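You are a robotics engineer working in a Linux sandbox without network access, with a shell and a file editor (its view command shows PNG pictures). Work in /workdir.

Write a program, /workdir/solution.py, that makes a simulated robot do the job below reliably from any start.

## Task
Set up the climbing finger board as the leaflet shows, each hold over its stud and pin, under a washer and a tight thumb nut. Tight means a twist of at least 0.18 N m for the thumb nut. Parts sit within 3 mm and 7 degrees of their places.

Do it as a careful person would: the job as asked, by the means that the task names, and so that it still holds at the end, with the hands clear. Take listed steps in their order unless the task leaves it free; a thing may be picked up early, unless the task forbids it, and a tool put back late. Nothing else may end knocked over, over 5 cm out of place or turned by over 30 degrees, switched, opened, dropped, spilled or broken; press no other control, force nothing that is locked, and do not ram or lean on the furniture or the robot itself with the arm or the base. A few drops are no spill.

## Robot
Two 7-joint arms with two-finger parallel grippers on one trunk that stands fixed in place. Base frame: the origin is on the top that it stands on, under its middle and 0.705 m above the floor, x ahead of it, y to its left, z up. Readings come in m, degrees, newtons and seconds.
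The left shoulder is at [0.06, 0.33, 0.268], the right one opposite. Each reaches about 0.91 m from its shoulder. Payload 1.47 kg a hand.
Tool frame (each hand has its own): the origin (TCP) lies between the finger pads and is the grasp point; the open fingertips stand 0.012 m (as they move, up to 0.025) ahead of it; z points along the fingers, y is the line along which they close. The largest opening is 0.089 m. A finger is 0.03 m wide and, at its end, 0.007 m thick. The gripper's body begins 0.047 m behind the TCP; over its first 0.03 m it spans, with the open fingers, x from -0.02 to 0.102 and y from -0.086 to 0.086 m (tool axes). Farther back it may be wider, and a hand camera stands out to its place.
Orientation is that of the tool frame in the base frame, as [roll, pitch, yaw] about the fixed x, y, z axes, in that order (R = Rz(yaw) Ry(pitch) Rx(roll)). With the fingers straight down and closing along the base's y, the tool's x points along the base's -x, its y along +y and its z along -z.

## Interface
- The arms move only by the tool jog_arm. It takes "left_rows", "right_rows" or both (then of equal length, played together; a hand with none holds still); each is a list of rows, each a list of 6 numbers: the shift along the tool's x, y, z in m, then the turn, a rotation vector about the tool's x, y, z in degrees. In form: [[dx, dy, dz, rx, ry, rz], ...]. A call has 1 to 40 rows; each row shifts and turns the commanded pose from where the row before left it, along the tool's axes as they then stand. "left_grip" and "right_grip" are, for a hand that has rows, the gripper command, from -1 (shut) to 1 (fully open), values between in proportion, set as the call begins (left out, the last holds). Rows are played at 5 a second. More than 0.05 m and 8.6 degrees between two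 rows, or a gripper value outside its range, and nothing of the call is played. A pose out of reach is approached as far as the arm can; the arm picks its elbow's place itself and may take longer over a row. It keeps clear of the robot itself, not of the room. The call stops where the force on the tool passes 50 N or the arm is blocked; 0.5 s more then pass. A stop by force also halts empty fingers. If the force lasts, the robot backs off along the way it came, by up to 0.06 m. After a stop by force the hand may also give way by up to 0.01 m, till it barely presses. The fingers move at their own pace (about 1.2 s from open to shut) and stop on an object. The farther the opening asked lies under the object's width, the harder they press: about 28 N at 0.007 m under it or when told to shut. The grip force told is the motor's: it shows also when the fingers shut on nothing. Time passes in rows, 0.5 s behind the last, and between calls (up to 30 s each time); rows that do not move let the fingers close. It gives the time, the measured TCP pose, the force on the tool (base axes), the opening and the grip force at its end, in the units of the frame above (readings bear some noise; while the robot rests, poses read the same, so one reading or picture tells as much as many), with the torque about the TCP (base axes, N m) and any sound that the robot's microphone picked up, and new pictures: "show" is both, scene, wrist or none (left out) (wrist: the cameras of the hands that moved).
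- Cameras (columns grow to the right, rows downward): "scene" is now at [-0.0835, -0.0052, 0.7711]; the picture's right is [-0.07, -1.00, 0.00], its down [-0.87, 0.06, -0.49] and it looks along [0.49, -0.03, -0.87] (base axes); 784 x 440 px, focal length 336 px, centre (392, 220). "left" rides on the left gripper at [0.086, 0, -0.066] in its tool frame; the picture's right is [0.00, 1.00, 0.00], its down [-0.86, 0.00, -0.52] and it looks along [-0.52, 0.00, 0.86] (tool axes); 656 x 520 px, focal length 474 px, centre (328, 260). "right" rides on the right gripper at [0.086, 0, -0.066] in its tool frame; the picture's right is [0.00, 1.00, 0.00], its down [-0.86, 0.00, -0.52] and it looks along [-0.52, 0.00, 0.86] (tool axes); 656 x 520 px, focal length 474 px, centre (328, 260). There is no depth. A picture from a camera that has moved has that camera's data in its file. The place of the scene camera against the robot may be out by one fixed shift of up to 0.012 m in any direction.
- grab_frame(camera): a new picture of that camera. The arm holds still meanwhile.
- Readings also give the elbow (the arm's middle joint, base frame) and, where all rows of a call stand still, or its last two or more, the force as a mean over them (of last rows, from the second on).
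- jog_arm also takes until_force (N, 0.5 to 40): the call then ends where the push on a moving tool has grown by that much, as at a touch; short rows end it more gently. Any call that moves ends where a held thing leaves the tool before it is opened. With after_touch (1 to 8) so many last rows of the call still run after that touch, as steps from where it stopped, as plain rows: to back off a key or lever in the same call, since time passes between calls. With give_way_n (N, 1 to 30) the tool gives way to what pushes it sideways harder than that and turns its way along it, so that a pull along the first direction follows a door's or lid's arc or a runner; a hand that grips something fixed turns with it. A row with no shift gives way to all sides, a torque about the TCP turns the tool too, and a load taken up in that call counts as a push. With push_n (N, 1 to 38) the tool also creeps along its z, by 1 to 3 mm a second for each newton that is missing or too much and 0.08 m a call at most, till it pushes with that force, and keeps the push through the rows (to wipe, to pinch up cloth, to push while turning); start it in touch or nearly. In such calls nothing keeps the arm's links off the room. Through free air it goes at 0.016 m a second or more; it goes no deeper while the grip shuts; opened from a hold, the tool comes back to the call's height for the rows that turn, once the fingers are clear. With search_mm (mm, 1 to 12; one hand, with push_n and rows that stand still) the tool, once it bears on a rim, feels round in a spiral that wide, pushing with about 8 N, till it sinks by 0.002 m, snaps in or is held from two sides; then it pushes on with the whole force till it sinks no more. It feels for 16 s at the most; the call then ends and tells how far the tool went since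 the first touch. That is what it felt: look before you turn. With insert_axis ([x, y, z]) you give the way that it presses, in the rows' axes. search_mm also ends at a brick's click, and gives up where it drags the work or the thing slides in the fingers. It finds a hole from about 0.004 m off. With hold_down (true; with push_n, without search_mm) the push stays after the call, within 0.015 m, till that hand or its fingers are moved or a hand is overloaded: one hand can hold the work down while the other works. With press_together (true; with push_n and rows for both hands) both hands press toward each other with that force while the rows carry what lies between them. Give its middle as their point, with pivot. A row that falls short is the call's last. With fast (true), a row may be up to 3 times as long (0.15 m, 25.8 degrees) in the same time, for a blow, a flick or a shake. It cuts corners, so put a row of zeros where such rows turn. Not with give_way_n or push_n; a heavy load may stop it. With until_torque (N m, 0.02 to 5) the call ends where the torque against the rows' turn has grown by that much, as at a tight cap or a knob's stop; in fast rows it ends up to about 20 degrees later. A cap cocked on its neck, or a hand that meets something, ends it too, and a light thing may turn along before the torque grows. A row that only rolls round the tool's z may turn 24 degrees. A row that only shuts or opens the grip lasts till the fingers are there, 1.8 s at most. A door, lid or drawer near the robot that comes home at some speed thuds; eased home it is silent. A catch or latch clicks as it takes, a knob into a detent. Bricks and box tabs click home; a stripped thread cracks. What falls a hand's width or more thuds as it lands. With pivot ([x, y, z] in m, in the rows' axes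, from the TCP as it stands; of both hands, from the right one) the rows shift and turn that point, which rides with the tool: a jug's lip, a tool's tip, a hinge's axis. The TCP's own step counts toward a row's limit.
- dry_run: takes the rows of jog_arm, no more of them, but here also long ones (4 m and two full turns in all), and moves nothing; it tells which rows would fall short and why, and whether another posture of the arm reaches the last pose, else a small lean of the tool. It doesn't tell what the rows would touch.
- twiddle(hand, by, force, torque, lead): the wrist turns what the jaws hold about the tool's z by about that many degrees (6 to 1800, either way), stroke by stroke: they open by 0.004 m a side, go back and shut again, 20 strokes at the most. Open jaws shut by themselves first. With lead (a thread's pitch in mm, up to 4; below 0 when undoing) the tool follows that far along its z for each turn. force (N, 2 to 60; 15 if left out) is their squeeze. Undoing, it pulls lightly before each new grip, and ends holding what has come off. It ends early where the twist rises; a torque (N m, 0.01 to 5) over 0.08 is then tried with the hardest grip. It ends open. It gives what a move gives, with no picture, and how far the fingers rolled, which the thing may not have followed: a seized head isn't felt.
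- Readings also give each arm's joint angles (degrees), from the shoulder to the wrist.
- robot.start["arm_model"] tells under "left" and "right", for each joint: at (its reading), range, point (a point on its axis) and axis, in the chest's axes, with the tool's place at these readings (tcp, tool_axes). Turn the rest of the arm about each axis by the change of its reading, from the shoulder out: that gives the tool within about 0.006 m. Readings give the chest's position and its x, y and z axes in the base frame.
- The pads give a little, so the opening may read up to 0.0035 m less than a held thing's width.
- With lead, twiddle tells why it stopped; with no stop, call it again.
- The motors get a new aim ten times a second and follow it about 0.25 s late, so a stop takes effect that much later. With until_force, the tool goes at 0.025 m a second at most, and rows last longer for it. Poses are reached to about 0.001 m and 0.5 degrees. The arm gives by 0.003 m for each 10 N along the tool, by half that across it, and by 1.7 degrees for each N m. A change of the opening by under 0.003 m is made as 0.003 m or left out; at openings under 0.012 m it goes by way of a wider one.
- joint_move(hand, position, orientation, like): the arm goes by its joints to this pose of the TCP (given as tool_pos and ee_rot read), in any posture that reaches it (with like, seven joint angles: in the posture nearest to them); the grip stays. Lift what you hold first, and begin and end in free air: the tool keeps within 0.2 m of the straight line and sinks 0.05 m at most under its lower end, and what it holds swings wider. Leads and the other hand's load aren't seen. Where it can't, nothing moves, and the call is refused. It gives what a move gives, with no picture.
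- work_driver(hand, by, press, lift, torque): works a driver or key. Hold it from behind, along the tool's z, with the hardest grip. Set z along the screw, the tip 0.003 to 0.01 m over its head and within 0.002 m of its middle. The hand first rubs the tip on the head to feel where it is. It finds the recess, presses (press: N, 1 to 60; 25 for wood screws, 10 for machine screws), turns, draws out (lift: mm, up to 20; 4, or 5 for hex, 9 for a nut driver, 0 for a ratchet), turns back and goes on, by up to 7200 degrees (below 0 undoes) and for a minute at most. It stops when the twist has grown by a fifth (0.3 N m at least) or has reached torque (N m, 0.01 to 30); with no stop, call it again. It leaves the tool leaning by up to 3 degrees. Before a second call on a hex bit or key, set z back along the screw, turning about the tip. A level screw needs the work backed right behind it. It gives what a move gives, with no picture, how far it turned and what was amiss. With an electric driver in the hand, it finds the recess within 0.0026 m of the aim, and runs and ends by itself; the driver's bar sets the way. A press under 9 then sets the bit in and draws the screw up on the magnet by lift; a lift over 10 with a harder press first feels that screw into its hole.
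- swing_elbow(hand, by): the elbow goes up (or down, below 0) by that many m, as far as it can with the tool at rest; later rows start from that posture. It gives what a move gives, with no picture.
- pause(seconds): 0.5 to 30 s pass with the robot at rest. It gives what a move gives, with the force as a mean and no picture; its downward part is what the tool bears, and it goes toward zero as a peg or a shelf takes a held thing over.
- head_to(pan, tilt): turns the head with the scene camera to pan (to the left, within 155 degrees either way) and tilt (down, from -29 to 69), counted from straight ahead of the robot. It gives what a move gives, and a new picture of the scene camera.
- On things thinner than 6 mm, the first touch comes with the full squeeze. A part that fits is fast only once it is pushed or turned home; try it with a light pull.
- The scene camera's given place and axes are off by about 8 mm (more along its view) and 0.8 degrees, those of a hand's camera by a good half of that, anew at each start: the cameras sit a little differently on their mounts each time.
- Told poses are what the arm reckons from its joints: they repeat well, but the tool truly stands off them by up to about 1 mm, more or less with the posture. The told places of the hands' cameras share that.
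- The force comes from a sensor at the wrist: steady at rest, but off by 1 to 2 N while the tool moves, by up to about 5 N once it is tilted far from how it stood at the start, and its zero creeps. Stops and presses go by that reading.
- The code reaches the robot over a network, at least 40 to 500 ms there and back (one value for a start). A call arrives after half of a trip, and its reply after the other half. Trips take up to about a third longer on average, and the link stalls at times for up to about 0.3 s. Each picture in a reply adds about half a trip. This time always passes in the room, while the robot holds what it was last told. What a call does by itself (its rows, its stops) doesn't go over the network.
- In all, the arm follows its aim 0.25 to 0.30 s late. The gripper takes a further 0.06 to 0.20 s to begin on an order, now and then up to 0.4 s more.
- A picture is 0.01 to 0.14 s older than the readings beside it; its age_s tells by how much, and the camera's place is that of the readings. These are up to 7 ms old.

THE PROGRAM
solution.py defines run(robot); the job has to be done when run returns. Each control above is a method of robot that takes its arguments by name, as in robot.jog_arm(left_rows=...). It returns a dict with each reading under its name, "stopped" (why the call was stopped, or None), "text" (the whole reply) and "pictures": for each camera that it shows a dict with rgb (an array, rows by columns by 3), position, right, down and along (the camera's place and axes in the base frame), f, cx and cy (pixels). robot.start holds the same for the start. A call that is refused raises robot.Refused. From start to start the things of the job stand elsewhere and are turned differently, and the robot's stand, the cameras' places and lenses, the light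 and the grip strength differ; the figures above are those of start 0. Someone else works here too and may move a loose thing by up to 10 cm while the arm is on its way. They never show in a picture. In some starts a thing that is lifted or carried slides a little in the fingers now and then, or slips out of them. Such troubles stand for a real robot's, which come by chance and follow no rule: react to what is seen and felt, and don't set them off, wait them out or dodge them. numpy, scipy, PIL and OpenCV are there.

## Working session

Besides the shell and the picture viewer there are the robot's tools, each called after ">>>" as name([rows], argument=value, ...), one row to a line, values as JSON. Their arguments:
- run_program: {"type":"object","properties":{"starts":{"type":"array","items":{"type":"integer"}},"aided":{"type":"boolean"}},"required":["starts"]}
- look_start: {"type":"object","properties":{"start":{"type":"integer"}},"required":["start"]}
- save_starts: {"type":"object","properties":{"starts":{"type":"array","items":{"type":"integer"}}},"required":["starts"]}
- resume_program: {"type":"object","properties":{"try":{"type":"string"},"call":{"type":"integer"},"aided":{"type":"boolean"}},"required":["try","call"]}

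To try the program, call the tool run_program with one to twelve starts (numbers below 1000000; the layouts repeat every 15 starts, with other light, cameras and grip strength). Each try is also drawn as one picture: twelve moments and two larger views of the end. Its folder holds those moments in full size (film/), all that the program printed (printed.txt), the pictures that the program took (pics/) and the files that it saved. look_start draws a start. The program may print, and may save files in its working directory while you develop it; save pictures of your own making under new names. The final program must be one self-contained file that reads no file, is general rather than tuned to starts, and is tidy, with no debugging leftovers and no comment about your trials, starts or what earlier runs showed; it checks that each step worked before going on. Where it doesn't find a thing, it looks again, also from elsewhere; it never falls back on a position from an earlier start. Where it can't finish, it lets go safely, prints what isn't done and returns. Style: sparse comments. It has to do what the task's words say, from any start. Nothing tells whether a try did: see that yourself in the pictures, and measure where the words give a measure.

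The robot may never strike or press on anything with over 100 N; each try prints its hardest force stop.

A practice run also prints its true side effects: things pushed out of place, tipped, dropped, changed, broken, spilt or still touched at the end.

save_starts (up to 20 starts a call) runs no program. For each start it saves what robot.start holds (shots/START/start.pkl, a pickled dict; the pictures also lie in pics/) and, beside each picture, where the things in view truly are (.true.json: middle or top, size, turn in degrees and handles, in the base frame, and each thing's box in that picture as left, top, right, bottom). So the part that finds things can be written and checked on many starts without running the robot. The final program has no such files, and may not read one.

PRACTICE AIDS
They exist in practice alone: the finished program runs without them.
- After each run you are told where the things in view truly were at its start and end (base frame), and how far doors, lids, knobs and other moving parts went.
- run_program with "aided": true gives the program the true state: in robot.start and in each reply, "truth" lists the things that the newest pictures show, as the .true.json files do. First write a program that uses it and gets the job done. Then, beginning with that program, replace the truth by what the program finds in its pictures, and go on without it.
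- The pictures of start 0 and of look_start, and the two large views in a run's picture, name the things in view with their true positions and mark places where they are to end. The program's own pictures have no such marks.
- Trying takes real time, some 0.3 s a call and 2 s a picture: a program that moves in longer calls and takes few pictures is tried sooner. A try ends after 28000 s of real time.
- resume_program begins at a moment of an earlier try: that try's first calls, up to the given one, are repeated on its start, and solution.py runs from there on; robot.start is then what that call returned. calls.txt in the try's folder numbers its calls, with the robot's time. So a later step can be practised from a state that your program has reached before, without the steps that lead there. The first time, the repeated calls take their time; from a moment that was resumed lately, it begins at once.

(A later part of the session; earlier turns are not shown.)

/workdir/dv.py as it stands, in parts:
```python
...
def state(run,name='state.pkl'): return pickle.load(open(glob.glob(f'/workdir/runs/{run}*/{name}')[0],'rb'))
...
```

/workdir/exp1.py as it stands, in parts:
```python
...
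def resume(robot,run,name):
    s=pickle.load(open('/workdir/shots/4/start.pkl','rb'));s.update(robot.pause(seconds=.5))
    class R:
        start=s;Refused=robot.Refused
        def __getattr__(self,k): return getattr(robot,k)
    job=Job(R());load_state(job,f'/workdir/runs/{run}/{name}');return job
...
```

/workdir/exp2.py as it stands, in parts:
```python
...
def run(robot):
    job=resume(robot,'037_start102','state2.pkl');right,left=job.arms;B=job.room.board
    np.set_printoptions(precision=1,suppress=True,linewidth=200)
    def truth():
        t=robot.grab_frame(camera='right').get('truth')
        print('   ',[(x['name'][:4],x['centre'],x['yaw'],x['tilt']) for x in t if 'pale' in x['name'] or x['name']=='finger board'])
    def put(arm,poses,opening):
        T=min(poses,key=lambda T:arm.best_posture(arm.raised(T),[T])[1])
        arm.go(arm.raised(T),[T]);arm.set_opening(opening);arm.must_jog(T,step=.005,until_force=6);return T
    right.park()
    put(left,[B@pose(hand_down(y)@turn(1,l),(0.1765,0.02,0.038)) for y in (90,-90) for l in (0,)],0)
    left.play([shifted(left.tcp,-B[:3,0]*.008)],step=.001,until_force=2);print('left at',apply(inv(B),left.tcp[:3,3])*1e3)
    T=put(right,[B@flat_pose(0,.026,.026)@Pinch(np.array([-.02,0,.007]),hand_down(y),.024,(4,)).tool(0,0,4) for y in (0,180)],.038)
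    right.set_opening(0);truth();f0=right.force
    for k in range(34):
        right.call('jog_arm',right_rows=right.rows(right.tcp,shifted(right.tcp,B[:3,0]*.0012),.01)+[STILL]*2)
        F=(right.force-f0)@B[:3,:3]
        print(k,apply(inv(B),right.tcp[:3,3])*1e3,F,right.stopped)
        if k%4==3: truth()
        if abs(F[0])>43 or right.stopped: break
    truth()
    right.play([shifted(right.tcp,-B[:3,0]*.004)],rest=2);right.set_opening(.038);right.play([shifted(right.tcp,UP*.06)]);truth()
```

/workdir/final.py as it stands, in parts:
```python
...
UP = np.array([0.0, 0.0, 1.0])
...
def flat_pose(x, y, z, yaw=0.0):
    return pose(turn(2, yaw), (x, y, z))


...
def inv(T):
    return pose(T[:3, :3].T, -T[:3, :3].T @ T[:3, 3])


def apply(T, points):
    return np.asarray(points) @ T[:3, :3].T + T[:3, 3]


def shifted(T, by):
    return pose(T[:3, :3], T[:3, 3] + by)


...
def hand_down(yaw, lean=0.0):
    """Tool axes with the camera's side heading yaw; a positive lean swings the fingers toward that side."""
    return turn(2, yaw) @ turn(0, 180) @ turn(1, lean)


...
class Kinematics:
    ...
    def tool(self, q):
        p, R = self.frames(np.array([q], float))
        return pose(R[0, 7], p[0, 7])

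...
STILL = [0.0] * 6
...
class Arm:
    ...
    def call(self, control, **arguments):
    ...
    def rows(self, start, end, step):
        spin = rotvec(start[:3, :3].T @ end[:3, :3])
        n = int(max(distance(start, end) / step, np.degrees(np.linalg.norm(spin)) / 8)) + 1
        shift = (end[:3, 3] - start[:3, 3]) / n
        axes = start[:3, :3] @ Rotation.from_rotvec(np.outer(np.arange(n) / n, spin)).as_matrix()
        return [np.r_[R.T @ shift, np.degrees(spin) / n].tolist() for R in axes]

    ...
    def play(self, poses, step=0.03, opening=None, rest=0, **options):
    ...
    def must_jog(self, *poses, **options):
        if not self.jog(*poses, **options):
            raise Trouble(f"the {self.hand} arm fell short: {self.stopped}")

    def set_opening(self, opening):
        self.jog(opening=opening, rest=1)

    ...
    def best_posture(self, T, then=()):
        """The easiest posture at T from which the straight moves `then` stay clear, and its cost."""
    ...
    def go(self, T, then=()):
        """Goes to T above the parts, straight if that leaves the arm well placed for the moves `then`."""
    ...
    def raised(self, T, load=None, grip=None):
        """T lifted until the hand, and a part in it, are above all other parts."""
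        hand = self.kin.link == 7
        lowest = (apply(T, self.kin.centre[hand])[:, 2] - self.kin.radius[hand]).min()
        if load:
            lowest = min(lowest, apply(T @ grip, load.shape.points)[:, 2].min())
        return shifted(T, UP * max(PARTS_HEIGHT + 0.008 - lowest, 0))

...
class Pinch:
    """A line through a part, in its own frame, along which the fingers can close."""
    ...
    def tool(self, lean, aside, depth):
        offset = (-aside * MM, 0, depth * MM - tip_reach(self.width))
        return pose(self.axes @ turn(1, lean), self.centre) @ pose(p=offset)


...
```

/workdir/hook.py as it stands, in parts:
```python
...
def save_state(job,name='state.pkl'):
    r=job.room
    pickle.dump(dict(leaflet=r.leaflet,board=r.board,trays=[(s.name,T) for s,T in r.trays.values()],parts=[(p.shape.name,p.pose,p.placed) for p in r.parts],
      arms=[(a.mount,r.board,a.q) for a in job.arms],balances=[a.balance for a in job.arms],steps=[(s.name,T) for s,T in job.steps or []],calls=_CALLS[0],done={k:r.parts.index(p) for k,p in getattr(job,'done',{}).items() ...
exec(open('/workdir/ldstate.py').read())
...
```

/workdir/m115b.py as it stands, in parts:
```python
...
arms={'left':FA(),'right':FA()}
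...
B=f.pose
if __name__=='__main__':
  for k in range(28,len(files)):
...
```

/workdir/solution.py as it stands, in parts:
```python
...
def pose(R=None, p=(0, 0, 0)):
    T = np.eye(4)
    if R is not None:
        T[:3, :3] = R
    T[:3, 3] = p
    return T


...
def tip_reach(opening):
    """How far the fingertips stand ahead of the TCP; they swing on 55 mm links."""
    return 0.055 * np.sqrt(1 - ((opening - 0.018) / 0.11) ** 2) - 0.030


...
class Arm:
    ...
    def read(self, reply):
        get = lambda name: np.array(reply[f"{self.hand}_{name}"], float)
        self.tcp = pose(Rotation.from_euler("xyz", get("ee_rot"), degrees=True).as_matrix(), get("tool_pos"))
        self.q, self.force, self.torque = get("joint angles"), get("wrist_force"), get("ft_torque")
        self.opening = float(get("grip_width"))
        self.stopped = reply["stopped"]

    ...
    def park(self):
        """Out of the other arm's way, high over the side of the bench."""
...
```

```bash
cd /workdir; cat src/g_arm.py
```

```text
# ---------------------------------------------------------------- moving an arm

STILL = [0.0] * 6
MARGIN = 3 * MM
SELF_MARGIN = 10 * MM
WANDER = 6    # degrees by which the arm may change its posture of its own accord in one row
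FINE_WRIST = np.arange(-171.0, 172, 0.75)


def grip_for(opening):
    return float(np.clip(2 * opening / FULL_OPENING - 1, -1, 1))


class Arm:
    def __init__(self, robot, hand, room):
        self.robot, self.hand, self.room = robot, hand, room
        self.kin = Kinematics(hand, robot.start)
        room.feet += [Solid(piece, flat_pose(*self.kin.shoulder[:2], 0)) for piece in ARM_FOOT]
        self.other = None
        self.mount, self.calibrated = MOUNT, False
        self.balance = np.ones(3, np.float32)
        self.load, self.grip = None, None    # the part in the fingers and its pose in the tool's frame
        self.asked = FULL_OPENING
        self.refused = []    # postures to which no way was found
        self.chance = np.random.default_rng(0)
        self.read(robot.start)

    def read(self, reply):
        get = lambda name: np.array(reply[f"{self.hand}_{name}"], float)
        self.tcp = pose(Rotation.from_euler("xyz", get("ee_rot"), degrees=True).as_matrix(), get("tool_pos"))
        self.q, self.force, self.torque = get("joint angles"), get("wrist_force"), get("ft_torque")
        self.opening = float(get("grip_width"))
        self.stopped = reply["stopped"]
        self.text = reply["text"]  #D

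    def call(self, control, **arguments):
        try:
            reply = getattr(self.robot, control)(**arguments)
        except self.robot.Refused as refusal:
            raise Refusal(f"{control} was refused: {refusal}")
        self.read(reply)
        if self.load and self.opening < self.asked + 1.5 * MM:
            part, self.load = self.load, None
            part.move(shifted(self.tcp @ self.grip, -UP * max((self.tcp @ self.grip)[2, 3] - BOARD_TOP, 0)))
            part.doubted = True
            raise Trouble(f"the {part.shape.name} slipped out of the fingers")
        return reply

    def look(self):
        return View(self.robot.grab_frame(camera=self.hand)["pictures"][self.hand], self)

    def rows(self, start, end, step):
        spin = rotvec(start[:3, :3].T @ end[:3, :3])
        n = int(max(distance(start, end) / step, np.degrees(np.linalg.norm(spin)) / 8)) + 1
        shift = (end[:3, 3] - start[:3, 3]) / n
        axes = start[:3, :3] @ Rotation.from_rotvec(np.outer(np.arange(n) / n, spin)).as_matrix()
        return [np.r_[R.T @ shift, np.degrees(spin) / n].tolist() for R in axes]

    def elbow_gap(self, T):
        """How far the upper arm and the elbow would at worst stay from the leaflet after one row to T."""
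        kin = self.kin
        q = kin.follow(self.q[None], T)[:, -1]
        wander = np.linalg.svd(kin.jacobian(*kin.frames(q))[0])[0][:, -1] * WANDER
        gaps = self.room.leaflet_gap(kin.balls(q + [wander, -wander])) - kin.radius
        return gaps[:, kin.around_elbow].min()

    def jog(self, *poses, **options):
        """Straight moves through the poses. Returns whether they ran to their end."""
        if poses and min(map(self.elbow_gap, [self.tcp, *poses])) < 0.04:
            return all(self.creep(T, **options) for T in poses)
        return self.play(poses, **options)

    def creep(self, T, step=0.03, **options):
        """Goes to T one row at a time, as the elbow may sink onto the leaflet in a call with more."""
        turning = turn_between(self.tcp, T)
        count = int(max(distance(self.tcp, T) / min(4 * step, 0.012), turning / 3)) + 1
        for left in range(count, 0, -1):
            way = np.r_[T[:3, 3] - self.tcp[:3, 3], rotvec(T[:3, :3] @ self.tcp[:3, :3].T) * (turning > 1)]
            goal = nudged(self.tcp, way / left)
            if not self.clear_elbow(goal):
                self.stopped = "its elbow would touch the leaflet"
                return False
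            if not self.play([goal], **options):
                return False
            note('hemmed', self.q, 'gap %.1f real %.1f' % (self.elbow_gap(self.tcp) * 1e3, (self.room.leaflet_gap(self.kin.balls(self.q[None])) - self.kin.radius)[:, self.kin.around_elbow].min() * 1e3), 'z %.1f' % (self.tcp[2, 3] * 1e3))  #D
        return True

    def clear_elbow(self, goal):
        """Raises the elbow if need be, and returns whether a row to the goal is then safe."""
        for _ in range(8):
            if self.elbow_gap(goal) < 0.022 and self.kin.slack(self.q) > LIMIT_SLACK:
                self.call("swing_elbow", hand=self.hand, by=0.03)
            here = self.elbow_gap(self.tcp)
            if self.elbow_gap(goal) >= min(2 * MM, here):
                return True
            if here < 2 * MM:
                break
            self.play([shifted(self.tcp, UP * 0.5 * MM)])    # the elbow swings in steps; try from another posture
            note('shaken', self.q)  #D
        return False

    def play(self, poses, step=0.03, opening=None, rest=0, **options):
        rows, last = [], self.tcp
        for T in poses:
            rows += self.rows(last, T, step)
            last = T
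        rows += [STILL] * rest
        if opening is not None:
            self.asked, options[f"{self.hand}_grip"] = opening, grip_for(opening)
        for k in range(0, len(rows), 40):
            self.call("jog_arm", **{f"{self.hand}_rows": rows[k:k + 40]}, **options)
            if self.stopped:
                break
        return not self.stopped and distance(self.tcp, last) < 6 * MM and turn_between(self.tcp, last) < 3

    def must_jog(self, *poses, **options):
        if not self.jog(*poses, **options):
            raise Trouble(f"the {self.hand} arm fell short: {self.stopped}")

    def set_opening(self, opening):
        self.jog(opening=opening, rest=1)

    def fence(self):
        """Keeps the first joint out of the range in which the shoulder's housing would graze the leaflet."""
        kin, angles = self.kin, np.arange(*self.kin.limits[0])
        balls = kin.balls(np.outer(angles, np.eye(7)[0]))[:, kin.link <= 1]
        grazing = angles[(self.room.clearance(balls) - kin.radius[kin.link <= 1]).min(1) < 0.013]
        kin.limits[0] = (grazing[grazing < self.q[0]].max(initial=kin.limits[0, 0]),
                         grazing[grazing > self.q[0]].min(initial=kin.limits[0, 1]))

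    def gaps(self, Q, low=False):
        """The least clearance of each posture. The arm stays above all parts, unless it is to work low."""
        kin, room = self.kin, self.room
        B, r, link = kin.balls(Q), kin.radius, kin.link
        far, hand = link >= 3, link == 7
        if low:
            arm = far & ~hand
            near = np.minimum(B[:, arm, 2], room.gap(B[:, arm], room.slabs + room.things(self.load), 0.09))
            gap = np.minimum((near - r[arm]).min(1), (room.clearance(B[:, ~hand]) - r[~hand]).min(1))
        else:
            arm, lowest = far, (B[:, far, 2] - r[far]).min(1)
            if self.load:
                p, R = kin.frames(Q)
                held = apply(self.grip, self.load.shape.points)
                lowest = np.minimum(lowest, p[:, 7, 2] + (R[:, 7, 2] @ held.T).min(1))
            gap = np.minimum(0.012 + 3 * (lowest - PARTS_HEIGHT), (room.clearance(B) - r).min(1))
        gap = np.minimum(gap, (room.headroom(B[:, arm]) - r[arm]).min(1) + 0.02)
        outer = link >= 4
        gap = np.minimum(gap, B[:, outer, 0].min(1) + 0.2)
        column = to_segment(B[:, outer], kin.shoulder * [1, 1, 0], kin.shoulder) - 0.055
        gap = np.minimum(gap, (column - r[outer]).min(1) - SELF_MARGIN)
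        for near, away in ((link <= 2, link >= 5), (link == 3, hand)):
            apart = np.linalg.norm(B[:, near, None][:, ::2] - B[:, None, away][:, :, ::2], axis=-1)
            gap = np.minimum(gap, (apart - r[near, None][::2] - r[away][::2]).min((1, 2)) - SELF_MARGIN)
        theirs = cKDTree(self.other.kin.balls(self.other.q[None])[0])
        apart = theirs.query(B[:, link >= 2], distance_upper_bound=0.25)[0]
        return np.minimum(gap, (apart - r[link >= 2] - 0.07).min(1))

    def strain(self, Q, gap):
        """How much a posture is to be avoided."""
        bend = Q[..., 5]
        wrist = np.maximum(25 - bend, 0) + 40 * (bend < 0) + np.maximum(bend - 130, 0)
        tight = sum(np.maximum(below - gap, 0) * rate for below, rate in ((0.036, 20), (0.022, 150), (0.012, 400)))
        drooping = sum(np.maximum(np.abs(Q[..., 1]) - over, 0) * rate for over, rate in ((70, 0.02), (82, 0.1)))
        return tight + drooping + wrist * 0.02 + np.maximum(25 - self.kin.slack(Q), 0) * 0.05

    def trace(self, Q, goals, low=True, steps=4):
        """Where straight moves through the goals lead from each of the postures, and the worst strain on the way."""
        cost = np.zeros(len(Q))
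        for goal in goals:
            path = self.kin.follow(Q, goal, steps)
            gap = self.gaps(path.reshape(-1, 7), low).reshape(path.shape[:2])
            reached = np.linalg.norm(self.kin.frames(path[:, -1])[0][:, 7] - goal[:3, 3], axis=1) < MM
            ok = reached & (gap.min(1) >= MARGIN) & (self.kin.slack(path).min(1) > 1)
            strain = self.strain(path, gap).max(1) + np.abs(np.diff(path, axis=1)).max((1, 2)) * 0.01
            cost = np.maximum(cost, np.where(ok, strain, np.inf))
            Q = path[:, -1]
        return Q, cost

    def barred(self, Q):
        return np.any([np.abs(Q - q).max(1) < 14 for q in self.refused], 0)

    def rated(self, Q, low=False):
        gap = self.gaps(Q, low)
        return np.where((gap < MARGIN) | (self.kin.slack(Q) < 1) | self.barred(Q), np.inf, self.strain(Q, gap))

    def best_posture(self, T, then=()):
        """The easiest posture at T from which the straight moves `then` stay clear, and its cost."""
        way = lambda Q: np.linalg.norm(Q - self.q, axis=1) * 0.004
        Q = self.kin.postures(T)
        if 0 < len(Q) < 120:
            Q = self.kin.postures(T, FINE_WRIST)
        if not len(Q):
            return None, np.inf
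        cost = self.rated(Q)
        keep = np.argsort(cost + way(Q))[:24]
        Q, cost = Q[keep], cost[keep]
        if then and cost[0] < np.inf:
            cost = np.maximum(cost, self.trace(Q, then)[1])
            ends = self.kin.postures(then[-1], FINE_WRIST) if cost.min() > 2.5 else []
            if len(ends):
                ends = ends[np.argsort(self.rated(ends, True))[:12]]
                starts, back = self.trace(ends, [*then[-2::-1], T], steps=8)
                back = np.max([back, self.rated(starts), self.rated(ends, True)], 0)
                Q, cost = np.vstack([Q, starts]), np.r_[cost, back]
        k = (cost + way(Q)).argmin()
        return Q[k], (cost + way(Q))[k]

    def taut(self, goal, count, lift):
        """A way to the goal in that many pieces, each of which ends with the tool over the straight line."""
        start, end, way = self.tcp[:3, 3], self.kin.tool(goal)[:3, 3], [self.q]
        for k in range(1, count):
            q = way[-1] + (goal - way[-1]) / (count - k + 1)
            T = pose(self.kin.tool(q)[:3, :3], start + (end - start) * k / count)
            way.append(self.kin.follow(q[None], shifted(self.raised(T, self.load, self.grip), UP * lift), 4)[0, -1])
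        return way[1:] + [goal]

    def exposure(self, way):
        """How high and how far off the straight line a way goes; a part that slips there may leave the bench."""
        p = self.kin.frames(np.vstack([np.linspace(a, b, 9) for a, b in zip([self.q] + way, way)]))[0][:, 7]
        track = p * (1, 1, 0)
        return 2 * to_segment(track, track[0], track[-1] + 1e-9).max() + p[:, 2].max() + 0.015 * len(way)

    def route(self, goal):
        """Joint-space waypoints to the goal, with as much room around the arm as can be had."""
        ends = self.gaps(np.array([self.q, goal]))

        def free(a, b):
            Q = np.linspace(a, b, int(np.abs(b - a).max() / 3) + 2)
            need = np.full(len(Q), leeway)
            for end, gap in zip((self.q, goal), ends):
                need = np.minimum(need, gap - MM + np.abs(Q - end).max(1) * leeway / 50)
            return np.all(self.gaps(Q) >= need) and not np.any(self.barred(Q) & (np.abs(Q - self.q).max(1) > 28))

        def lifted(q, by):
            return self.kin.follow(q[None], shifted(self.kin.tool(q), UP * by), 3)[0, -1]

        ways = ([[goal]] + [[lifted((self.q + goal) / 2, by), goal] for by in (0.03, 0.07)]
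                + [[lifted(self.q, by), lifted(goal, by), goal] for by in (0.04, 0.09, 0.15)])
        if self.load:
            ways += [self.taut(goal, count, by) for count in (2, 3, 5) for by in (0.01, 0.04, 0.08)]
            ways.sort(key=self.exposure)
        for leeway in (0.02, 0.011, 0.005):
            for way in ways:
                if self.kin.slack(np.array(way)).min() > 0.9 and all(map(free, [self.q] + way, way)):
                    return way
            way = self.explore(goal, free)
            if way:
                return way
        self.refused.append(goal)
        raise Refusal(f"no free way for the {self.hand} arm")

    def explore(self, goal, free):
        """A way found by growing trees of postures from both ends, or None."""
        trees = [([self.q], [-1]), ([goal], [-1])]
        low, high = self.kin.limits.T + [[15], [-15]]

        def grow(tree, target, reach):
            k = np.linalg.norm(np.array(tree[0]) - target, axis=1).argmin()
            step = target - tree[0][k]
            new = tree[0][k] + step * min(1, reach / (np.abs(step).max() + 1e-9))
            if not free(tree[0][k], new):
                return None
            tree[0].append(new)
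            tree[1].append(k)
            return new

        def branch(tree):
            k, nodes = len(tree[0]) - 1, []
            while k >= 0:
                nodes.append(tree[0][k])
                k = tree[1][k]
            return nodes

        for n in range(600):
            middle = self.q + (goal - self.q) * self.chance.random()
            middle[1] *= self.chance.random()
            sample = np.clip(middle + self.chance.normal(size=7) * (10 + n / 8), low, high)
            new = grow(trees[n % 2], sample, self.chance.choice((15, 50)))
            if new is not None and grow(trees[1 - n % 2], new, 400) is not None:
                nodes = branch(trees[0])[::-1] + branch(trees[1])[1:]
                way, k = [], 0
                while k < len(nodes) - 1:
                    k = next(j for j in range(len(nodes) - 1, k, -1) if j == k + 1 or free(nodes[k], nodes[j]))
                    way.append(nodes[k])
                return way
        return None

    def legs(self, a, b):
        """Splits a joint move so that the tool stays near the straight line in each piece."""
        p = self.kin.frames(np.linspace(a, b, 15))[0][:, 7]
        astray = to_segment(p, p[0], p[-1] + 1e-9).max() > 0.1 or p[:, 2].min() < min(p[0, 2], p[-1, 2]) - 0.03
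        if astray or np.abs(b - a).max() > 150:
            return self.legs(a, (a + b) / 2) + self.legs((a + b) / 2, b)
        return [b]

    def joint_leg(self, a, b, splits=2):
        T = self.kin.tool(b)
        angles = Rotation.from_matrix(T[:3, :3]).as_euler("xyz", degrees=True)
        try:
            self.call("joint_move", hand=self.hand, position=T[:3, 3].tolist(), orientation=angles.tolist(),
                      like=b.tolist())
        except Refusal:
            note('refused leg', splits, self.q, b, show(T), 'gap %.1f' % (self.gaps(b[None])[0] * 1e3))  #D
            if not splits:
                self.refused.append(b)
                raise
            self.joint_leg(a, (a + b) / 2, splits - 1)
            return self.joint_leg((a + b) / 2, b, splits - 1)
        if self.stopped or np.abs(self.q - b).max() > 30:
            raise Trouble(f"the {self.hand} arm left its way: {self.stopped}")

    def travel(self, goal):
        last = self.q
        for waypoint in self.route(goal):
            for q in self.legs(last, waypoint):
                self.joint_leg(last, q)
                last = q

    def go(self, T, then=()):
        """Goes to T above the parts, straight if that leaves the arm well placed for the moves `then`."""
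        q, cost = self.best_posture(T, then)
        path = self.kin.follow(self.q[None], T, 16)[0]
        gap = self.gaps(path)
        smooth = np.abs(np.diff(path, axis=0)).max() < 14 and self.kin.slack(path).min() > 20
        if smooth and gap.min() > min(gap[0], gap[-1], 0.02) - MM and gap[-1] >= MARGIN:
            strain = max(self.strain(path[-1], gap[-1]), self.trace(path[-1:], then)[1][0])
            if strain < cost + 0.2 and distance(self.kin.tool(path[-1]), T) < MM:
                return self.must_jog(T, step=0.025 if self.load else 0.045)
        for _ in range(3):
            if not np.isfinite(cost):
                break
            try:
                return self.travel(q)
            except Refusal:
                q, cost = self.best_posture(T, then)
        raise Trouble(f"no posture of the {self.hand} arm reaches {np.round(T[:3, 3], 3)}")

    def raised(self, T, load=None, grip=None):
        """T lifted until the hand, and a part in it, are above all other parts."""
        hand = self.kin.link == 7
        lowest = (apply(T, self.kin.centre[hand])[:, 2] - self.kin.radius[hand]).min()
        if load:
            lowest = min(lowest, apply(T @ grip, load.shape.points)[:, 2].min())
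        return shifted(T, UP * max(PARTS_HEIGHT + 0.008 - lowest, 0))

    def rise(self):
        T = self.raised(self.tcp, self.load, self.grip)
        if distance(T, self.tcp) > MM:
            self.must_jog(T, step=0.02)

    def viewpoint(self, target, reach, bearing, slant, roll):
        """Tool pose from which the camera, `slant` off the plumb line toward the bearing, looks at the target."""
        sight = swing(UP, turn(2, bearing) @ turn(1, slant) @ UP) @ hand_down(roll)
        camera = pose(sight @ turn(2, 90) @ turn(0, -7), target - reach * sight[:, 2])
        return camera @ inv(self.mount)

    def observe(self, target, reach, stations, rolls=range(0, 360, 30)):
        """A picture of the target from the easiest of the stations (bearing, slant), or None."""
        options = [self.viewpoint(target, reach, *station, roll) for station in stations for roll in rolls]
        options.sort(key=lambda T: turn_between(T, self.tcp) + 300 * distance(T, self.tcp))
        best, least, found = None, np.inf, 0
        for T in options:
            cost = self.best_posture(T)[1]
            found += np.isfinite(cost)
            if cost < least:
                best, least = T, cost
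            if least < 0.5 or found >= 6 and least < 2.5:
                break
        if best is None:
            return None
        self.go(best)
        return self.look()

    def park(self):
        """Out of the other arm's way, high over the side of the bench."""
        side = np.sign(self.kin.shoulder[1])
        place = self.kin.shoulder + (0.36, 0.18 * side, 0.1)
        if np.linalg.norm(self.tcp[:3, 3] - place) > 0.02:
            self.rise()
            yaw = heading(self.tcp[:, 0])
            self.go(min((pose(hand_down(yaw + more), place) for more in (0, 60, -60, 120, -120, 180)),
                        key=lambda T: self.best_posture(T)[1]))
```

```bash
cd /workdir; grep -o "'name': 'dark finger rung', 'centre': [^]]*]" runs/036_start90/printed.txt; grep -o "'name': 'pale finger rung', 'centre': [^]]*]" runs/036_start90/printed.txt; cat runs/036_start90/solution.py | head -20; grep -n -E "lifted|come free|closed" runs/037_start107/log.txt | tail -12 | cut -c1-160; cat src/i_plan.py | sed -n 1,120p
cat > exp3.py <<'E'
exec(open('/workdir/exp1.py').read().split('def run(')[0])
def run(robot):
    t=robot.grab_frame(camera='right').get('truth')
    print([(x['name'],x['centre'],x['yaw'],x['tilt']) for x in t if 'rung' in x['name'] or x['name']=='finger board'])
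E
cp exp3.py solution.py
```

```text
'name': 'dark finger rung', 'centre': [0.359, 0.145, 0.036]
'name': 'dark finger rung', 'centre': [0.359, 0.145, 0.036]
'name': 'pale finger rung', 'centre': [0.396, 0.109, 0.033]
'name': 'pale finger rung', 'centre': [0.396, 0.109, 0.033]
def run(robot):
    print(robot.start["text"])
    print(robot.start.get("truth"))
    r = robot.jog_arm(right_rows=[[0, 0, -0.006, 0, 0, 0]] * 8)
    r = robot.grab_frame(camera="right")
    print(r.get("truth"))
586:[902 p188 t1985 c118] lifted [-1.9  1.8 -0.2]
587:[905 p188 t1990 c118] TROUBLE the pale rung does not come free
593:[920 p193 t2014 c120] closed 24.1 of 24.0 F [-0.4  0.   1.4] p[-0.2 0.1 0.7] r[-0.2 -0.1 -0.1]
597:[923 p193 t2017 c120] lifted [-1.1  0.2  0.2]
598:[926 p193 t2021 c120] TROUBLE the pale rung does not come free
604:[940 p198 t2040 c122] closed 24.1 of 24.0 F [ 1.  -1.1  1. ] p[0.1 -0.0 -0.3] r[-0.3 -0.1 0.2]
608:[943 p198 t2043 c122] lifted [-2.1  1.3 -0.1]
609:[946 p198 t2048 c122] TROUBLE the pale rung does not come free
615:[960 p203 t2066 c124] closed 24.1 of 24.0 F [-2.2  1.6  1.7] p[0.1 0.2 -0.5] r[0.3 0.2 0.2]
619:[963 p203 t2070 c124] lifted [-2.4  1.2  0.2]
620:[966 p203 t2074 c124] TROUBLE the pale rung does not come free
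631:<run_path>.Trouble: the pale rung does not come free
# ---------------------------------------------------------------- choosing a grasp

MOST_SLANT = 69    # of the tool against the plumb line
GAP_MOUTH = -0.142    # the board's y of a place past its corner, but well short of the table's edge


@dataclass(eq=False)
class Pinch:
    """A line through a part, in its own frame, along which the fingers can close."""
    centre: np.ndarray
    axes: np.ndarray    # of the tool, before it leans
    width: float
    depths: tuple    # how far past the line the fingertips may reach, in mm, best first
    cost: float = 0.0

    def tool(self, lean, aside, depth):
        offset = (-aside * MM, 0, depth * MM - tip_reach(self.width))
        return pose(self.axes @ turn(1, lean), self.centre) @ pose(p=offset)


@lru_cache(None)
def pinches(shape):
    middle = shape.middle
    if shape is WASHER:
        return [Pinch(middle, hand_down(yaw), 22 * MM, (4.5, 3, 1.4)) for yaw in range(0, 360, 30)]
    if shape is NUT:
        return ([Pinch(UP * 10 * MM, hand_down(yaw + off_flat), 28.4 * MM, (6.5, 4.5, 3, 1), 0.15 * abs(off_flat))
                 for off_flat in (0, -10, 10) for yaw in range(15, 360, 30)]
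                + [Pinch(middle, turn(0, side), shape.height, (7, 3), 1) for side in (90, -90)])
    if shape is PEG:
        return ([Pinch(UP * z * MM, hand_down(yaw), 25 * MM, (10, 7, 4.5), cost)
                 for yaw in range(0, 360, 30) for z, cost in ((56, 0), (63, 0.4), (46, 0.4))]
                + [Pinch(middle, turn(0, side), shape.height, (7, 2), 3) for side in (90, -90)])
    if shape in RUNGS.values():
        depth = middle[2] / MM
        return [pinch for yaw in (0, 180) for x in (0, -12, 12, -24, 24, -36, 36) for pinch in (
            Pinch(middle + (x * MM, 0, 0), hand_down(yaw), 24 * MM, (depth - 3, depth / 2 - 1), abs(x) * 0.03),
            Pinch(middle + (x * MM, 0, 0), hand_down(yaw), 24 * MM, (depth - 9.5,), 9 + abs(x) * 0.03),
            *(Pinch(middle + (x * MM, side * 9 * MM, 0), turn(0, -90 * side) @ hand_down(yaw), shape.height, (4,),
                    1 + abs(x) * 0.03) for side in (-1, 1)))]
    ring, found = shape.points[np.isclose(shape.points[:, 2], 8 * MM)], []
    for yaw in range(0, 360, 10):
        R = hand_down(yaw)
        a, b = (np.average(ring, 0, np.exp(side * ring @ R[:, 1] / (0.3 * MM))) for side in (1, -1))
        width, skew = np.ptp(ring @ R[:, 1]), angle_between(a - b, R[:, 1])
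        if skew < 9 and width < 83 * MM:
            cost = 0.08 * skew + 0.03 * (width / MM - 50) + 0.5 * max(width / MM - 74, 0)
            found.append(Pinch((a + b) / 2 - UP * MM, R, width, (4.8, 3.2), cost))
    return found


def approach(T):
    """The way by which the fingers leave a part without rubbing it."""
    return unit(UP - T[:3, 1] * T[2, 1])


@dataclass(eq=False)
class Plan:
    arm: Arm
    part: Part
    tool: np.ndarray    # in the part's frame
    width: float
    opening: float    # for the way down to the part
    goal: np.ndarray    # of the part
    release: float    # opening at the goal
    cost: float
    mounts: bool = False


def fingertips(T, width):
    return apply(T, block((-15, 15), (-width / 2 / MM - 6, width / 2 / MM + 6), (tip_reach(width) / MM,)))


def rounded(T, step):
    return np.round(np.r_[T[:3, :3].ravel() * 20, T[:3, 3] / step] + 0.13).astype(int).tobytes()


class Planner:
    """Looks for the easiest way for one arm to take a part from where it lies to one of several goals.

    At a stretch it searches more finely, and takes the part with the very tips of the fingers.
    """

    def __init__(self, room, arm, part, stretch=False):
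        self.room, self.arm, self.part, self.stretch = room, arm, part, stretch
        self.tightness, self.strains, self.in_range = {}, {}, {}

    def room_for(self, T, width, plays):
        """The cost of the tightness around the hand at T, and the opening to come or go with."""
        key = rounded(T, 0.3 * MM), width, plays
        if key in self.tightness:
            return self.tightness[key]
        tips, best = fingertips(T, width), (np.inf, None)
        clear = min(tips[:, 2].min(), self.room.gap(tips, self.room.slabs, 0.01).min()) > 0.4 * MM
        for k, play in enumerate(plays if clear else ()):
            opening = min(width + play * MM, FULL_OPENING)
            surface, things = self.room.hand_gaps(T, (width, opening), self.part)
            for by in (0.012, 0.025, 0.045) if min(surface, things) > 0.4 * MM else ():
                things = min(things, self.room.hand_gaps(shifted(T, approach(T) * by), (opening,), self.part)[1])
            cost = 0.3 * k + 0.4 * max(2 - surface / MM, 0) + 0.15 * max(4 - things / MM, 0)
            if surface > 0.4 * MM and things > 0.8 * MM and cost < best[0]:
                best = cost, opening
            if best[0] < 0.3 * (k + 1):
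                break
        self.tightness[key] = best
        return best

    def strain(self, T, grip=None):
        """The cost of the arm's posture for coming straight down to T."""
        key = rounded(T, 0.003 if self.stretch and grip is None else 0.03)
        if key not in self.strains:
            above = self.arm.raised(T, None if grip is None else self.part, grip)
            self.strains[key] = self.arm.best_posture(above, [T])[1]
        return self.strains[key]

    def reachable(self, T):
        key = rounded(T, 0.015)
        if key not in self.in_range:
            self.in_range[key] = (angle_between(T[:3, 2], -UP) < MOST_SLANT
                                  and len(self.arm.kin.postures(shifted(T, UP * 0.04))) > 0)
```

>>> resume_program(try="040_start115", call=142, aided=true)

```text
start 115: the program ran to its end; ended at 281 s after 1 calls; force stops 0; side effects: none; picture: runs/041_start115/film.png
truly, at the start (base frame, m): red climbing hold middle [0.231, -0.04, 0.02], turned -55.0 degrees; yellow climbing hold middle [0.166, -0.187, 0.02], turned 45.0 degrees; dark finger rung middle [0.27, -0.249, 0.019], turned -30.0 degrees; pale finger rung middle [0.182, -0.278, 0.016], turned -128.0 degrees; climbing peg middle [0.634, 0.387, 0.044], turned -85.0 degrees; climbing peg middle [0.573, 0.389, 0.044], turned 41.0 degrees; climbing peg middle [0.766, 0.355, 0.044], turned 144.0 degrees; thumb nut middle [0.637, 0.471, 0.017], turned 25.0 degrees; thumb nut middle [0.701, 0.287, 0.017], turned 12.0 degrees; coffee dripper middle [0.616, 0.767, 0.159], turned -55.0 degrees; coffee carafe middle [0.618, 0.764, 0.058], turned -55.0 degrees; coffee pad middle [0.654, 0.654, 0.018], turned 135.0 degrees; finger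 board leaflet middle [0.239, 0.27, 0.133], turned 45.0 degrees; coffee pad middle [0.654, 0.654, 0.006], turned 135.0 degrees
truly, at the end (base frame, m): red climbing hold middle [0.231, -0.04, 0.02], turned -55.0 degrees; thick washer middle [0.694, 0.14, 0.018], turned 45.0 degrees; thick washer middle [0.735, 0.182, 0.018], turned 45.0 degrees; yellow climbing hold middle [0.166, -0.187, 0.02], turned 45.0 degrees; thick washer middle [0.776, 0.223, 0.018], turned 45.0 degrees; green climbing hold middle [0.373, -0.2, 0.02], turned -152.0 degrees; dark finger rung middle [0.355, 0.143, 0.036], turned 45.0 degrees; pale finger rung middle [0.397, 0.112, 0.033], turned 45.0 degrees; climbing peg middle [0.634, 0.387, 0.044], turned -85.0 degrees; climbing peg middle [0.573, 0.389, 0.044], turned 41.0 degrees; climbing peg middle [0.766, 0.355, 0.044], turned 144.0 degrees; thumb nut middle [0.637, 0.471, 0.017], turned 25.0 degrees; thumb nut middle [0.612, 0.257, 0.017], turned 153.0 degrees; thumb nut middle [0.701, 0.287, 0.017], turned 12.0 degrees; finger board middle [0.416, 0.093, 0.033], turned 45.0 degrees; finger board leaflet middle [0.239, 0.27, 0.133], turned 45.0 degrees
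truly, parts that move: coffee mill crank turns from 0 (shut) to 360 (open) degrees: 0 at the start, 0 to 0 on the way, 0 at the end; coffee mill drawer slides from 0 (shut) to 75 (open) mm: 0 at the start, 0 to 0 on the way, 0 at the end
[('dark finger rung', [0.355, 0.143, 0.036], 45.0, 0), ('pale finger rung', [0.397, 0.112, 0.033], 45.0, 0), ('finger board', [0.416, 0.093, 0.033], 45.0, 0)]
```

```bash
cd /workdir; cp final.py solution.py; cat > mk115.py <<'E'
import sys;sys.argv=['x','040_start115']
src=open('m115b.py').read().replace("if __name__=='__main__':","if 0:");exec(src)
d=state('029_start85','state2.pkl')
print([(n,np.round(T[:3,3],3),p) for n,T,p in d['parts']],d['done'],[(n,np.round(T[:3,3],3)) for n,T in d['trays']])
Bd=arms['right'].room.board
d['arms']=[(arms['right'].mount,Bd,d['arms'][0][2]),(arms['left'].mount,Bd,d['arms'][1][2])]
d['parts']=[(n,Bd@inv(d['board'])@T if p else T,p) for n,T,p in d['parts']];d['board']=Bd;d['calls']=142
d['balances']=[np.ones(3,np.float32)]*2
pickle.dump(d,open('runs/040_start115/state2.pkl','wb'))
E
python mk115.py
cat > exp3.py <<'E'
exec(open('/workdir/exp1.py').read().split('def run(')[0])
def setup(robot):
    job=resume(robot,'040_start115','state2.pkl');right,left=job.arms
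    np.set_printoptions(precision=1,suppress=True,linewidth=200)
    def truth():
        t=robot.grab_frame(camera='right').get('truth')
        print('   ',[(x['name'][:4],x['centre'],x['yaw'],x['tilt']) for x in t if 'rung' in x['name'] or x['name']=='finger board'])
    def put(arm,poses,opening):
        T=min(poses,key=lambda T:arm.best_posture(arm.raised(T),[T])[1])
        arm.go(arm.raised(T),[T]);arm.set_opening(opening);arm.must_jog(T,step=.005,until_force=6);return T
    return job,right,left,job.room.board,truth,put
E
cat > exp4.py <<'E'
exec(open('/workdir/exp3.py').read())
def run(robot):
    job,right,left,B,truth,put=setup(robot)
    T=put(right,[B@flat_pose(-.008,.078,.026)@Pinch(np.array([0,0,.010]),hand_down(y),.024,(7,)).tool(0,0,7) for y in (0,180)],.038)
    right.play([],rest=3);f0=right.force;t0=right.torque
    right.set_opening(.014);right.play([],rest=3);print('closed',right.opening,(right.force-f0)@B[:3,:3]);truth()
    for k in range(24):
        right.call('jog_arm',right_rows=right.rows(right.tcp,shifted(right.tcp,UP*.001),.01)+[STILL]*2)
        F=(right.force-f0)@B[:3,:3]
        print(k,apply(inv(B),right.tcp[:3,3])*1e3,F,(right.torque-t0)@B[:3,:3]*100,right.stopped)
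        if k%6==5: truth()
        if np.abs(F).max()>25 or right.stopped: break
    truth()
E
cp exp4.py solution.py
```

```text
132 132 ['r', 'r', 'r', 'r', 'r', 'r', 'r', 'r', 'r', 'r', 'r', 'r', 'r', 'r', 'r', 'r', 'l', 'l', 'l', 'l', 'l', 'l', 'l', 'l', 'l', 'l', 'l', 'l', 'r', 'r']
p[415.51  93.35   0.03] rpy[-0.06  0.02 45.06] 0.9214632196001363 0.9925918376784746 p[-3.25  1.56  3.88] rpy[-0.1   0.14  0.25]
p[414.89  92.39   0.12] rpy[-0.07  0.02 45.08] 0.9333641414290126 0.9949267212870947 p[-2.25 -3.98 -0.94] rpy[0.35 0.39 0.54]
[('dark rung', array([0.361, 0.148, 0.026]), True), ('pale rung', array([0.398, 0.112, 0.026]), True), ('red hold', array([ 0.223, -0.045,  0.009]), False), ('blue hold', array([ 0.04 , -0.163,  0.008]), False), ('yellow hold', array([ 0.172, -0.193,  0.009]), False), ('green hold', array([ 0.37 , -0.195,  0.009]), False), ('washer', array([0.774, 0.221, 0.016]), False), ('washer', array([0.692, 0.139, 0.016]), False), ('washer', array([0.734, 0.18 , 0.016]), False), ('washer', array([0.815, 0.261, 0.016]), False), ('thumb nut', array([0.636, 0.468, 0.009]), False), ('thumb nut', array([0.611, 0.255, 0.009]), False), ('thumb nut', array([0.501, 0.303, 0.009]), False), ('thumb nut', array([0.7  , 0.286, 0.009]), False), ('peg', array([0.573, 0.388, 0.009]), False), ('peg', array([0.634, 0.385, 0.009]), False), ('peg', array([0.765, 0.352, 0.009]), False)] {0: 0, 1: 1} [('mat', array([ 0.211, -0.148,  0.   ])), ('tray', array([0.666, 0.288, 0.   ]))]
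```

>>> resume_program(try="040_start115", call=142, aided=true)

```text
start 115: the program ran to its end; ended at 322 s after 27 calls; force stops 0; side effects: none; picture: runs/042_start115/film.png
truly, at the start (base frame, m): red climbing hold middle [0.231, -0.04, 0.02], turned -55.0 degrees; yellow climbing hold middle [0.166, -0.187, 0.02], turned 45.0 degrees; dark finger rung middle [0.27, -0.249, 0.019], turned -30.0 degrees; pale finger rung middle [0.182, -0.278, 0.016], turned -128.0 degrees; climbing peg middle [0.634, 0.387, 0.044], turned -85.0 degrees; climbing peg middle [0.573, 0.389, 0.044], turned 41.0 degrees; climbing peg middle [0.766, 0.355, 0.044], turned 144.0 degrees; thumb nut middle [0.637, 0.471, 0.017], turned 25.0 degrees; thumb nut middle [0.701, 0.287, 0.017], turned 12.0 degrees; coffee dripper middle [0.616, 0.767, 0.159], turned -55.0 degrees; coffee carafe middle [0.618, 0.764, 0.058], turned -55.0 degrees; coffee pad middle [0.654, 0.654, 0.018], turned 135.0 degrees; finger board leaflet middle [0.239, 0.27, 0.133], turned 45.0 degrees; coffee pad middle [0.654, 0.654, 0.006], turned 135.0 degrees
truly, at the end (base frame, m): yellow climbing hold middle [0.166, -0.187, 0.02], turned 45.0 degrees; green climbing hold middle [0.373, -0.2, 0.02], turned -152.0 degrees; dark finger rung middle [0.354, 0.141, 0.036], turned 45.0 degrees; pale finger rung middle [0.397, 0.11, 0.033], turned 45.0 degrees; climbing peg middle [0.634, 0.387, 0.044], turned -85.0 degrees; climbing peg middle [0.573, 0.389, 0.044], turned 41.0 degrees; climbing peg middle [0.766, 0.355, 0.044], turned 144.0 degrees; thumb nut middle [0.502, 0.304, 0.017], turned 69.0 degrees; finger board middle [0.415, 0.092, 0.033], turned 45.0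 degrees; finger board leaflet middle [0.239, 0.27, 0.133], turned 45.0 degrees; climbing hold board middle [0.211, -0.147, 0.005], turned 45.0 degrees; fixings board middle [0.667, 0.29, 0.012], turned 45.0 degrees; coffee dripper middle [0.616, 0.767, 0.159], turned -55.0 degrees
closed 0.024 [-0.6 -0.6 -0.1]
    [('dark', [0.355, 0.143, 0.036], 45.0, 0), ('pale', [0.397, 0.112, 0.033], 45.0, 0), ('fing', [0.415, 0.093, 0.033], 45.0, 0)]
0 [-7.8 77.8 53.8] [ 0.3  1.  -0.2] [  9.2 -10.6   1. ] None
1 [-7.8 77.7 55.2] [ 0.6 -0.1 -2. ] [ 19.8 -19.8   7. ] None
2 [-8.  77.9 56.4] [-0.5 -0.2 -7.1] [ 19.1 -17.7   7. ] None
3 [-7.8 77.7 57.9] [ 0.8 -0.2 -7.3] [15.5 -8.5  6. ] None
4 [-7.8 77.8 58.9] [-0.4 -0.6 -5. ] [21.2 -2.9  7. ] None
5 [-7.8 77.6 60.1] [ 0.   0.9 -6.3] [ 19.1 -10.6   6. ] None
    [('dark', [0.354, 0.142, 0.036], 45.0, 0), ('pale', [0.397, 0.111, 0.033], 45.0, 0), ('fing', [0.415, 0.093, 0.033], 45.0, 0)]
6 [-7.8 77.6 61.2] [-0.6 -0.5 -4.4] [ 21.9 -13.5   7. ] None
7 [-7.8 77.5 62.1] [-1.3 -1.3 -2.4] [19.1 -3.6  7. ] None
8 [-7.7 77.3 63. ] [-0.4 -0.6 -5.3] [19.1  0.7  9. ] None
9 [-7.8 77.1 63.7] [-1.  -1.  -3.2] [21.2 -9.9  9. ] None
10 [-7.8 77.1 64.7] [-0.6 -0.8 -5. ] [ 20.5 -12.1   8. ] None
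11 [-7.8 77.1 65.8] [ 0.6 -0.3 -6.6] [ 17.7 -17.7   6. ] None
    [('dark', [0.354, 0.141, 0.036], 45.0, 0), ('pale', [0.397, 0.11, 0.033], 45.0, 0), ('fing', [0.415, 0.092, 0.033], 45.0, 0)]
12 [-8.  76.9 67. ] [ 0.8 -0.8 -6.7] [ 12.  -19.1   4. ] None
13 [-8.  77.1 67.5] [-2.5 -2.3 -3.3] [17. -0. 10.] None
14 [-8.  77.4 68.5] [ 0.6 -0.3 -8.1] [ 21.2 -11.3   3. ] None
15 [-7.3 77.8 71.9] [0.  0.1 0.3] [-1.4  0.  -0. ] stopped in row 3 (right hand): the held thing left the tool; the commanded pose is now the measured one
    [('dark', [0.354, 0.141, 0.036], 45.0, 0), ('pale', [0.397, 0.11, 0.033], 45.0, 0), ('fing', [0.415, 0.092, 0.033], 45.0, 0)]
```

```bash
cd /workdir; cp final.py solution.py; cat runs/042*/printed.txt
```

```text
closed 0.024 [-0.6 -0.6 -0.1]
    [('dark', [0.355, 0.143, 0.036], 45.0, 0), ('pale', [0.397, 0.112, 0.033], 45.0, 0), ('fing', [0.415, 0.093, 0.033], 45.0, 0)]
0 [-7.8 77.8 53.8] [ 0.3  1.  -0.2] [  9.2 -10.6   1. ] None
1 [-7.8 77.7 55.2] [ 0.6 -0.1 -2. ] [ 19.8 -19.8   7. ] None
2 [-8.  77.9 56.4] [-0.5 -0.2 -7.1] [ 19.1 -17.7   7. ] None
3 [-7.8 77.7 57.9] [ 0.8 -0.2 -7.3] [15.5 -8.5  6. ] None
4 [-7.8 77.8 58.9] [-0.4 -0.6 -5. ] [21.2 -2.9  7. ] None
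5 [-7.8 77.6 60.1] [ 0.   0.9 -6.3] [ 19.1 -10.6   6. ] None
    [('dark', [0.354, 0.142, 0.036], 45.0, 0), ('pale', [0.397, 0.111, 0.033], 45.0, 0), ('fing', [0.415, 0.093, 0.033], 45.0, 0)]
6 [-7.8 77.6 61.2] [-0.6 -0.5 -4.4] [ 21.9 -13.5   7. ] None
7 [-7.8 77.5 62.1] [-1.3 -1.3 -2.4] [19.1 -3.6  7. ] None
8 [-7.7 77.3 63. ] [-0.4 -0.6 -5.3] [19.1  0.7  9. ] None
9 [-7.8 77.1 63.7] [-1.  -1.  -3.2] [21.2 -9.9  9. ] None
10 [-7.8 77.1 64.7] [-0.6 -0.8 -5. ] [ 20.5 -12.1   8. ] None
11 [-7.8 77.1 65.8] [ 0.6 -0.3 -6.6] [ 17.7 -17.7   6. ] None
    [('dark', [0.354, 0.141, 0.036], 45.0, 0), ('pale', [0.397, 0.11, 0.033], 45.0, 0), ('fing', [0.415, 0.092, 0.033], 45.0, 0)]
12 [-8.  76.9 67. ] [ 0.8 -0.8 -6.7] [ 12.  -19.1   4. ] None
13 [-8.  77.1 67.5] [-2.5 -2.3 -3.3] [17. -0. 10.] None
14 [-8.  77.4 68.5] [ 0.6 -0.3 -8.1] [ 21.2 -11.3   3. ] None
15 [-7.3 77.8 71.9] [0.  0.1 0.3] [-1.4  0.  -0. ] stopped in row 3 (right hand): the held thing left the tool; the commanded pose is now the measured one
    [('dark', [0.354, 0.141, 0.036], 45.0, 0), ('pale', [0.397, 0.11, 0.033], 45.0, 0), ('fing', [0.415, 0.092, 0.033], 45.0, 0)]
```

```bash
cd /workdir; cat > exp5.py <<'E'
exec(open('/workdir/exp3.py').read())
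def run(robot):
    job,right,left,B,truth,put=setup(robot)
    right.park()
    put(left,[B@pose(hand_down(y),(0.1765,0.045,0.038)) for y in (90,-90)],0)
    left.play([shifted(left.tcp,-B[:3,0]*.008)],step=.001,until_force=2);print('left at',apply(inv(B),left.tcp[:3,3])*1e3)
    put(right,[B@pose(hand_down(y),(-0.068,0.078,0.030+tip_reach(0))) for y in (90,-90)],0)
    right.play([],rest=3);f0=right.force;truth()
    for k in range(34):
        right.call('jog_arm',right_rows=right.rows(right.tcp,shifted(right.tcp,B[:3,0]*.0015),.01)+[STILL]*2)
        F=(right.force-f0)@B[:3,:3]
        print(k,apply(inv(B),right.tcp[:3,3])*1e3,F,right.stopped)
        if k%5==4: truth()
        if abs(F[0])>40 or right.stopped: break
    truth()
    right.play([shifted(right.tcp,-B[:3,0]*.012)],rest=2);right.play([shifted(right.tcp,UP*.06)]);truth()
E
cp exp5.py solution.py
```

```text
(no output)
```

>>> resume_program(try="040_start115", call=142, aided=true)

```text
start 115: the program ran to its end; ended at 363 s after 49 calls; force stops 1, the hardest at 50 N; side effects: fb base is still touched; picture: runs/043_start115/film.png
truly, at the start (base frame, m): red climbing hold middle [0.231, -0.04, 0.02], turned -55.0 degrees; yellow climbing hold middle [0.166, -0.187, 0.02], turned 45.0 degrees; dark finger rung middle [0.27, -0.249, 0.019], turned -30.0 degrees; pale finger rung middle [0.182, -0.278, 0.016], turned -128.0 degrees; climbing peg middle [0.634, 0.387, 0.044], turned -85.0 degrees; climbing peg middle [0.573, 0.389, 0.044], turned 41.0 degrees; climbing peg middle [0.766, 0.355, 0.044], turned 144.0 degrees; thumb nut middle [0.637, 0.471, 0.017], turned 25.0 degrees; thumb nut middle [0.701, 0.287, 0.017], turned 12.0 degrees; coffee dripper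 middle [0.616, 0.767, 0.159], turned -55.0 degrees; coffee carafe middle [0.618, 0.764, 0.058], turned -55.0 degrees; coffee pad middle [0.654, 0.654, 0.018], turned 135.0 degrees; finger board leaflet middle [0.239, 0.27, 0.133], turned 45.0 degrees; coffee pad middle [0.654, 0.654, 0.006], turned 135.0 degrees
truly, at the end (base frame, m): red climbing hold middle [0.231, -0.04, 0.02], turned -55.0 degrees; yellow climbing hold middle [0.166, -0.187, 0.02], turned 45.0 degrees; green climbing hold middle [0.373, -0.2, 0.02], turned -152.0 degrees; dark finger rung middle [0.358, 0.165, 0.036], turned 41.0 degrees; pale finger rung middle [0.399, 0.132, 0.033], turned 41.0 degrees; climbing peg middle [0.634, 0.387, 0.044], turned -85.0 degrees; climbing peg middle [0.573, 0.389, 0.044], turned 41.0 degrees; climbing peg middle [0.766, 0.355, 0.044], turned 144.0 degrees; thumb nut middle [0.502, 0.304, 0.017], turned 69.0 degrees; finger board middle [0.416, 0.112, 0.033], turned 41.0 degrees; fixings board middle [0.667, 0.29, 0.012], turned 45.0 degrees; finger board leaflet middle [0.239, 0.27, 0.133], turned 45.0 degrees; climbing hold board middle [0.211, -0.147, 0.005], turned 45.0 degrees
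left at [173.1  45.1  37.1]
    [('dark', [0.354, 0.142, 0.036], 45.0, 0), ('pale', [0.397, 0.111, 0.033], 45.0, 0), ('fing', [0.415, 0.093, 0.033], 45.0, 0)]
0 [-67.2  77.3  54.6] [-1.5  0.2 -0.2] None
1 [-66.4  77.4  54.9] [-5.6  0.8  2.7] None
2 [-66.   77.1  54.2] [-7.9 -0.1  2.2] None
3 [-65.5  77.1  53. ] [-9.  -1.3  1.8] None
4 [-65.1  77.   52.7] [-8.8 -0.9  0.7] None
    [('dark', [0.356, 0.144, 0.036], 45.0, 0), ('pale', [0.399, 0.113, 0.033], 44.0, 0), ('fing', [0.417, 0.094, 0.033], 45.0, 0)]
5 [-64.4  76.7  52.5] [-11.6  -1.8   1.9] None
6 [-63.   77.1  51.9] [-13.2  -1.8   1.6] None
7 [-62.2  76.8  51.7] [-14.1  -2.    1.3] None
8 [-61.4  76.9  51.4] [-14.1  -2.6   1.1] None
9 [-60.6  77.   50.8] [-15.8  -2.2   1.8] None
    [('dark', [0.358, 0.149, 0.036], 44.0, 0), ('pale', [0.4, 0.117, 0.033], 45.0, 0), ('fing', [0.418, 0.099, 0.033], 44.0, 0)]
10 [-59.4  77.3  50.6] [-16.8  -1.3   1.9] None
11 [-58.5  77.8  50.5] [-15.6  -0.5  -0.4] None
12 [-57.7  77.7  50.5] [-17.   -0.2   0.4] None
13 [-56.6  77.8  50.7] [-22.1  -1.5   5.1] None
14 [-55.8  78.3  50.6] [-27.4  -0.3  17.2] None
    [('dark', [0.358, 0.156, 0.036], 43.0, 0), ('pale', [0.399, 0.123, 0.033], 43.0, 0), ('fing', [0.417, 0.104, 0.033], 43.0, 0)]
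15 [-54.9  78.3  50.4] [-24.3  -1.5   5.7] None
16 [-54.1  78.9  50.4] [-24.5  -1.7   6.5] None
17 [-53.2  79.1  50.6] [-27.2  -1.9   8.6] None
18 [-52.7  79.2  50.6] [-29.1  -0.8   8. ] None
19 [-51.7  79.5  50.6] [-26.7  -0.3   1.3] None
    [('dark', [0.358, 0.162, 0.036], 41.0, 0), ('pale', [0.399, 0.128, 0.033], 42.0, 0), ('fing', [0.416, 0.109, 0.033], 41.0, 0)]
20 [-50.9  79.7  50.6] [-29.2  -1.6   7.6] None
21 [-50.3  79.7  50.6] [-31.   -1.5   6.2] None
22 [-49.6  79.7  50.2] [-35.3  -1.9  11.3] None
23 [-48.4  80.5  50.4] [-36.8  -1.5  11.7] None
24 [-48.3  80.4  50.7] [-3.7 -0.9  1.3] stopped in row 3 (right hand): the force on the tool passed its limit at 50 N (the readings are from after the stop); the commanded pose is now the measured one
    [('dark', [0.359, 0.166, 0.036], 41.0, 0), ('pale', [0.399, 0.132, 0.033], 41.0, 0), ('fing', [0.416, 0.112, 0.033], 41.0, 0)]
    [('dark', [0.359, 0.166, 0.036], 41.0, 0), ('pale', [0.399, 0.132, 0.033], 41.0, 0), ('fing', [0.416, 0.112, 0.033], 41.0, 0)]
    [('dark', [0.358, 0.165, 0.036], 41.0, 0), ('pale', [0.399, 0.132, 0.033], 41.0, 0), ('fing', [0.416, 0.112, 0.033], 41.0, 0)]
```

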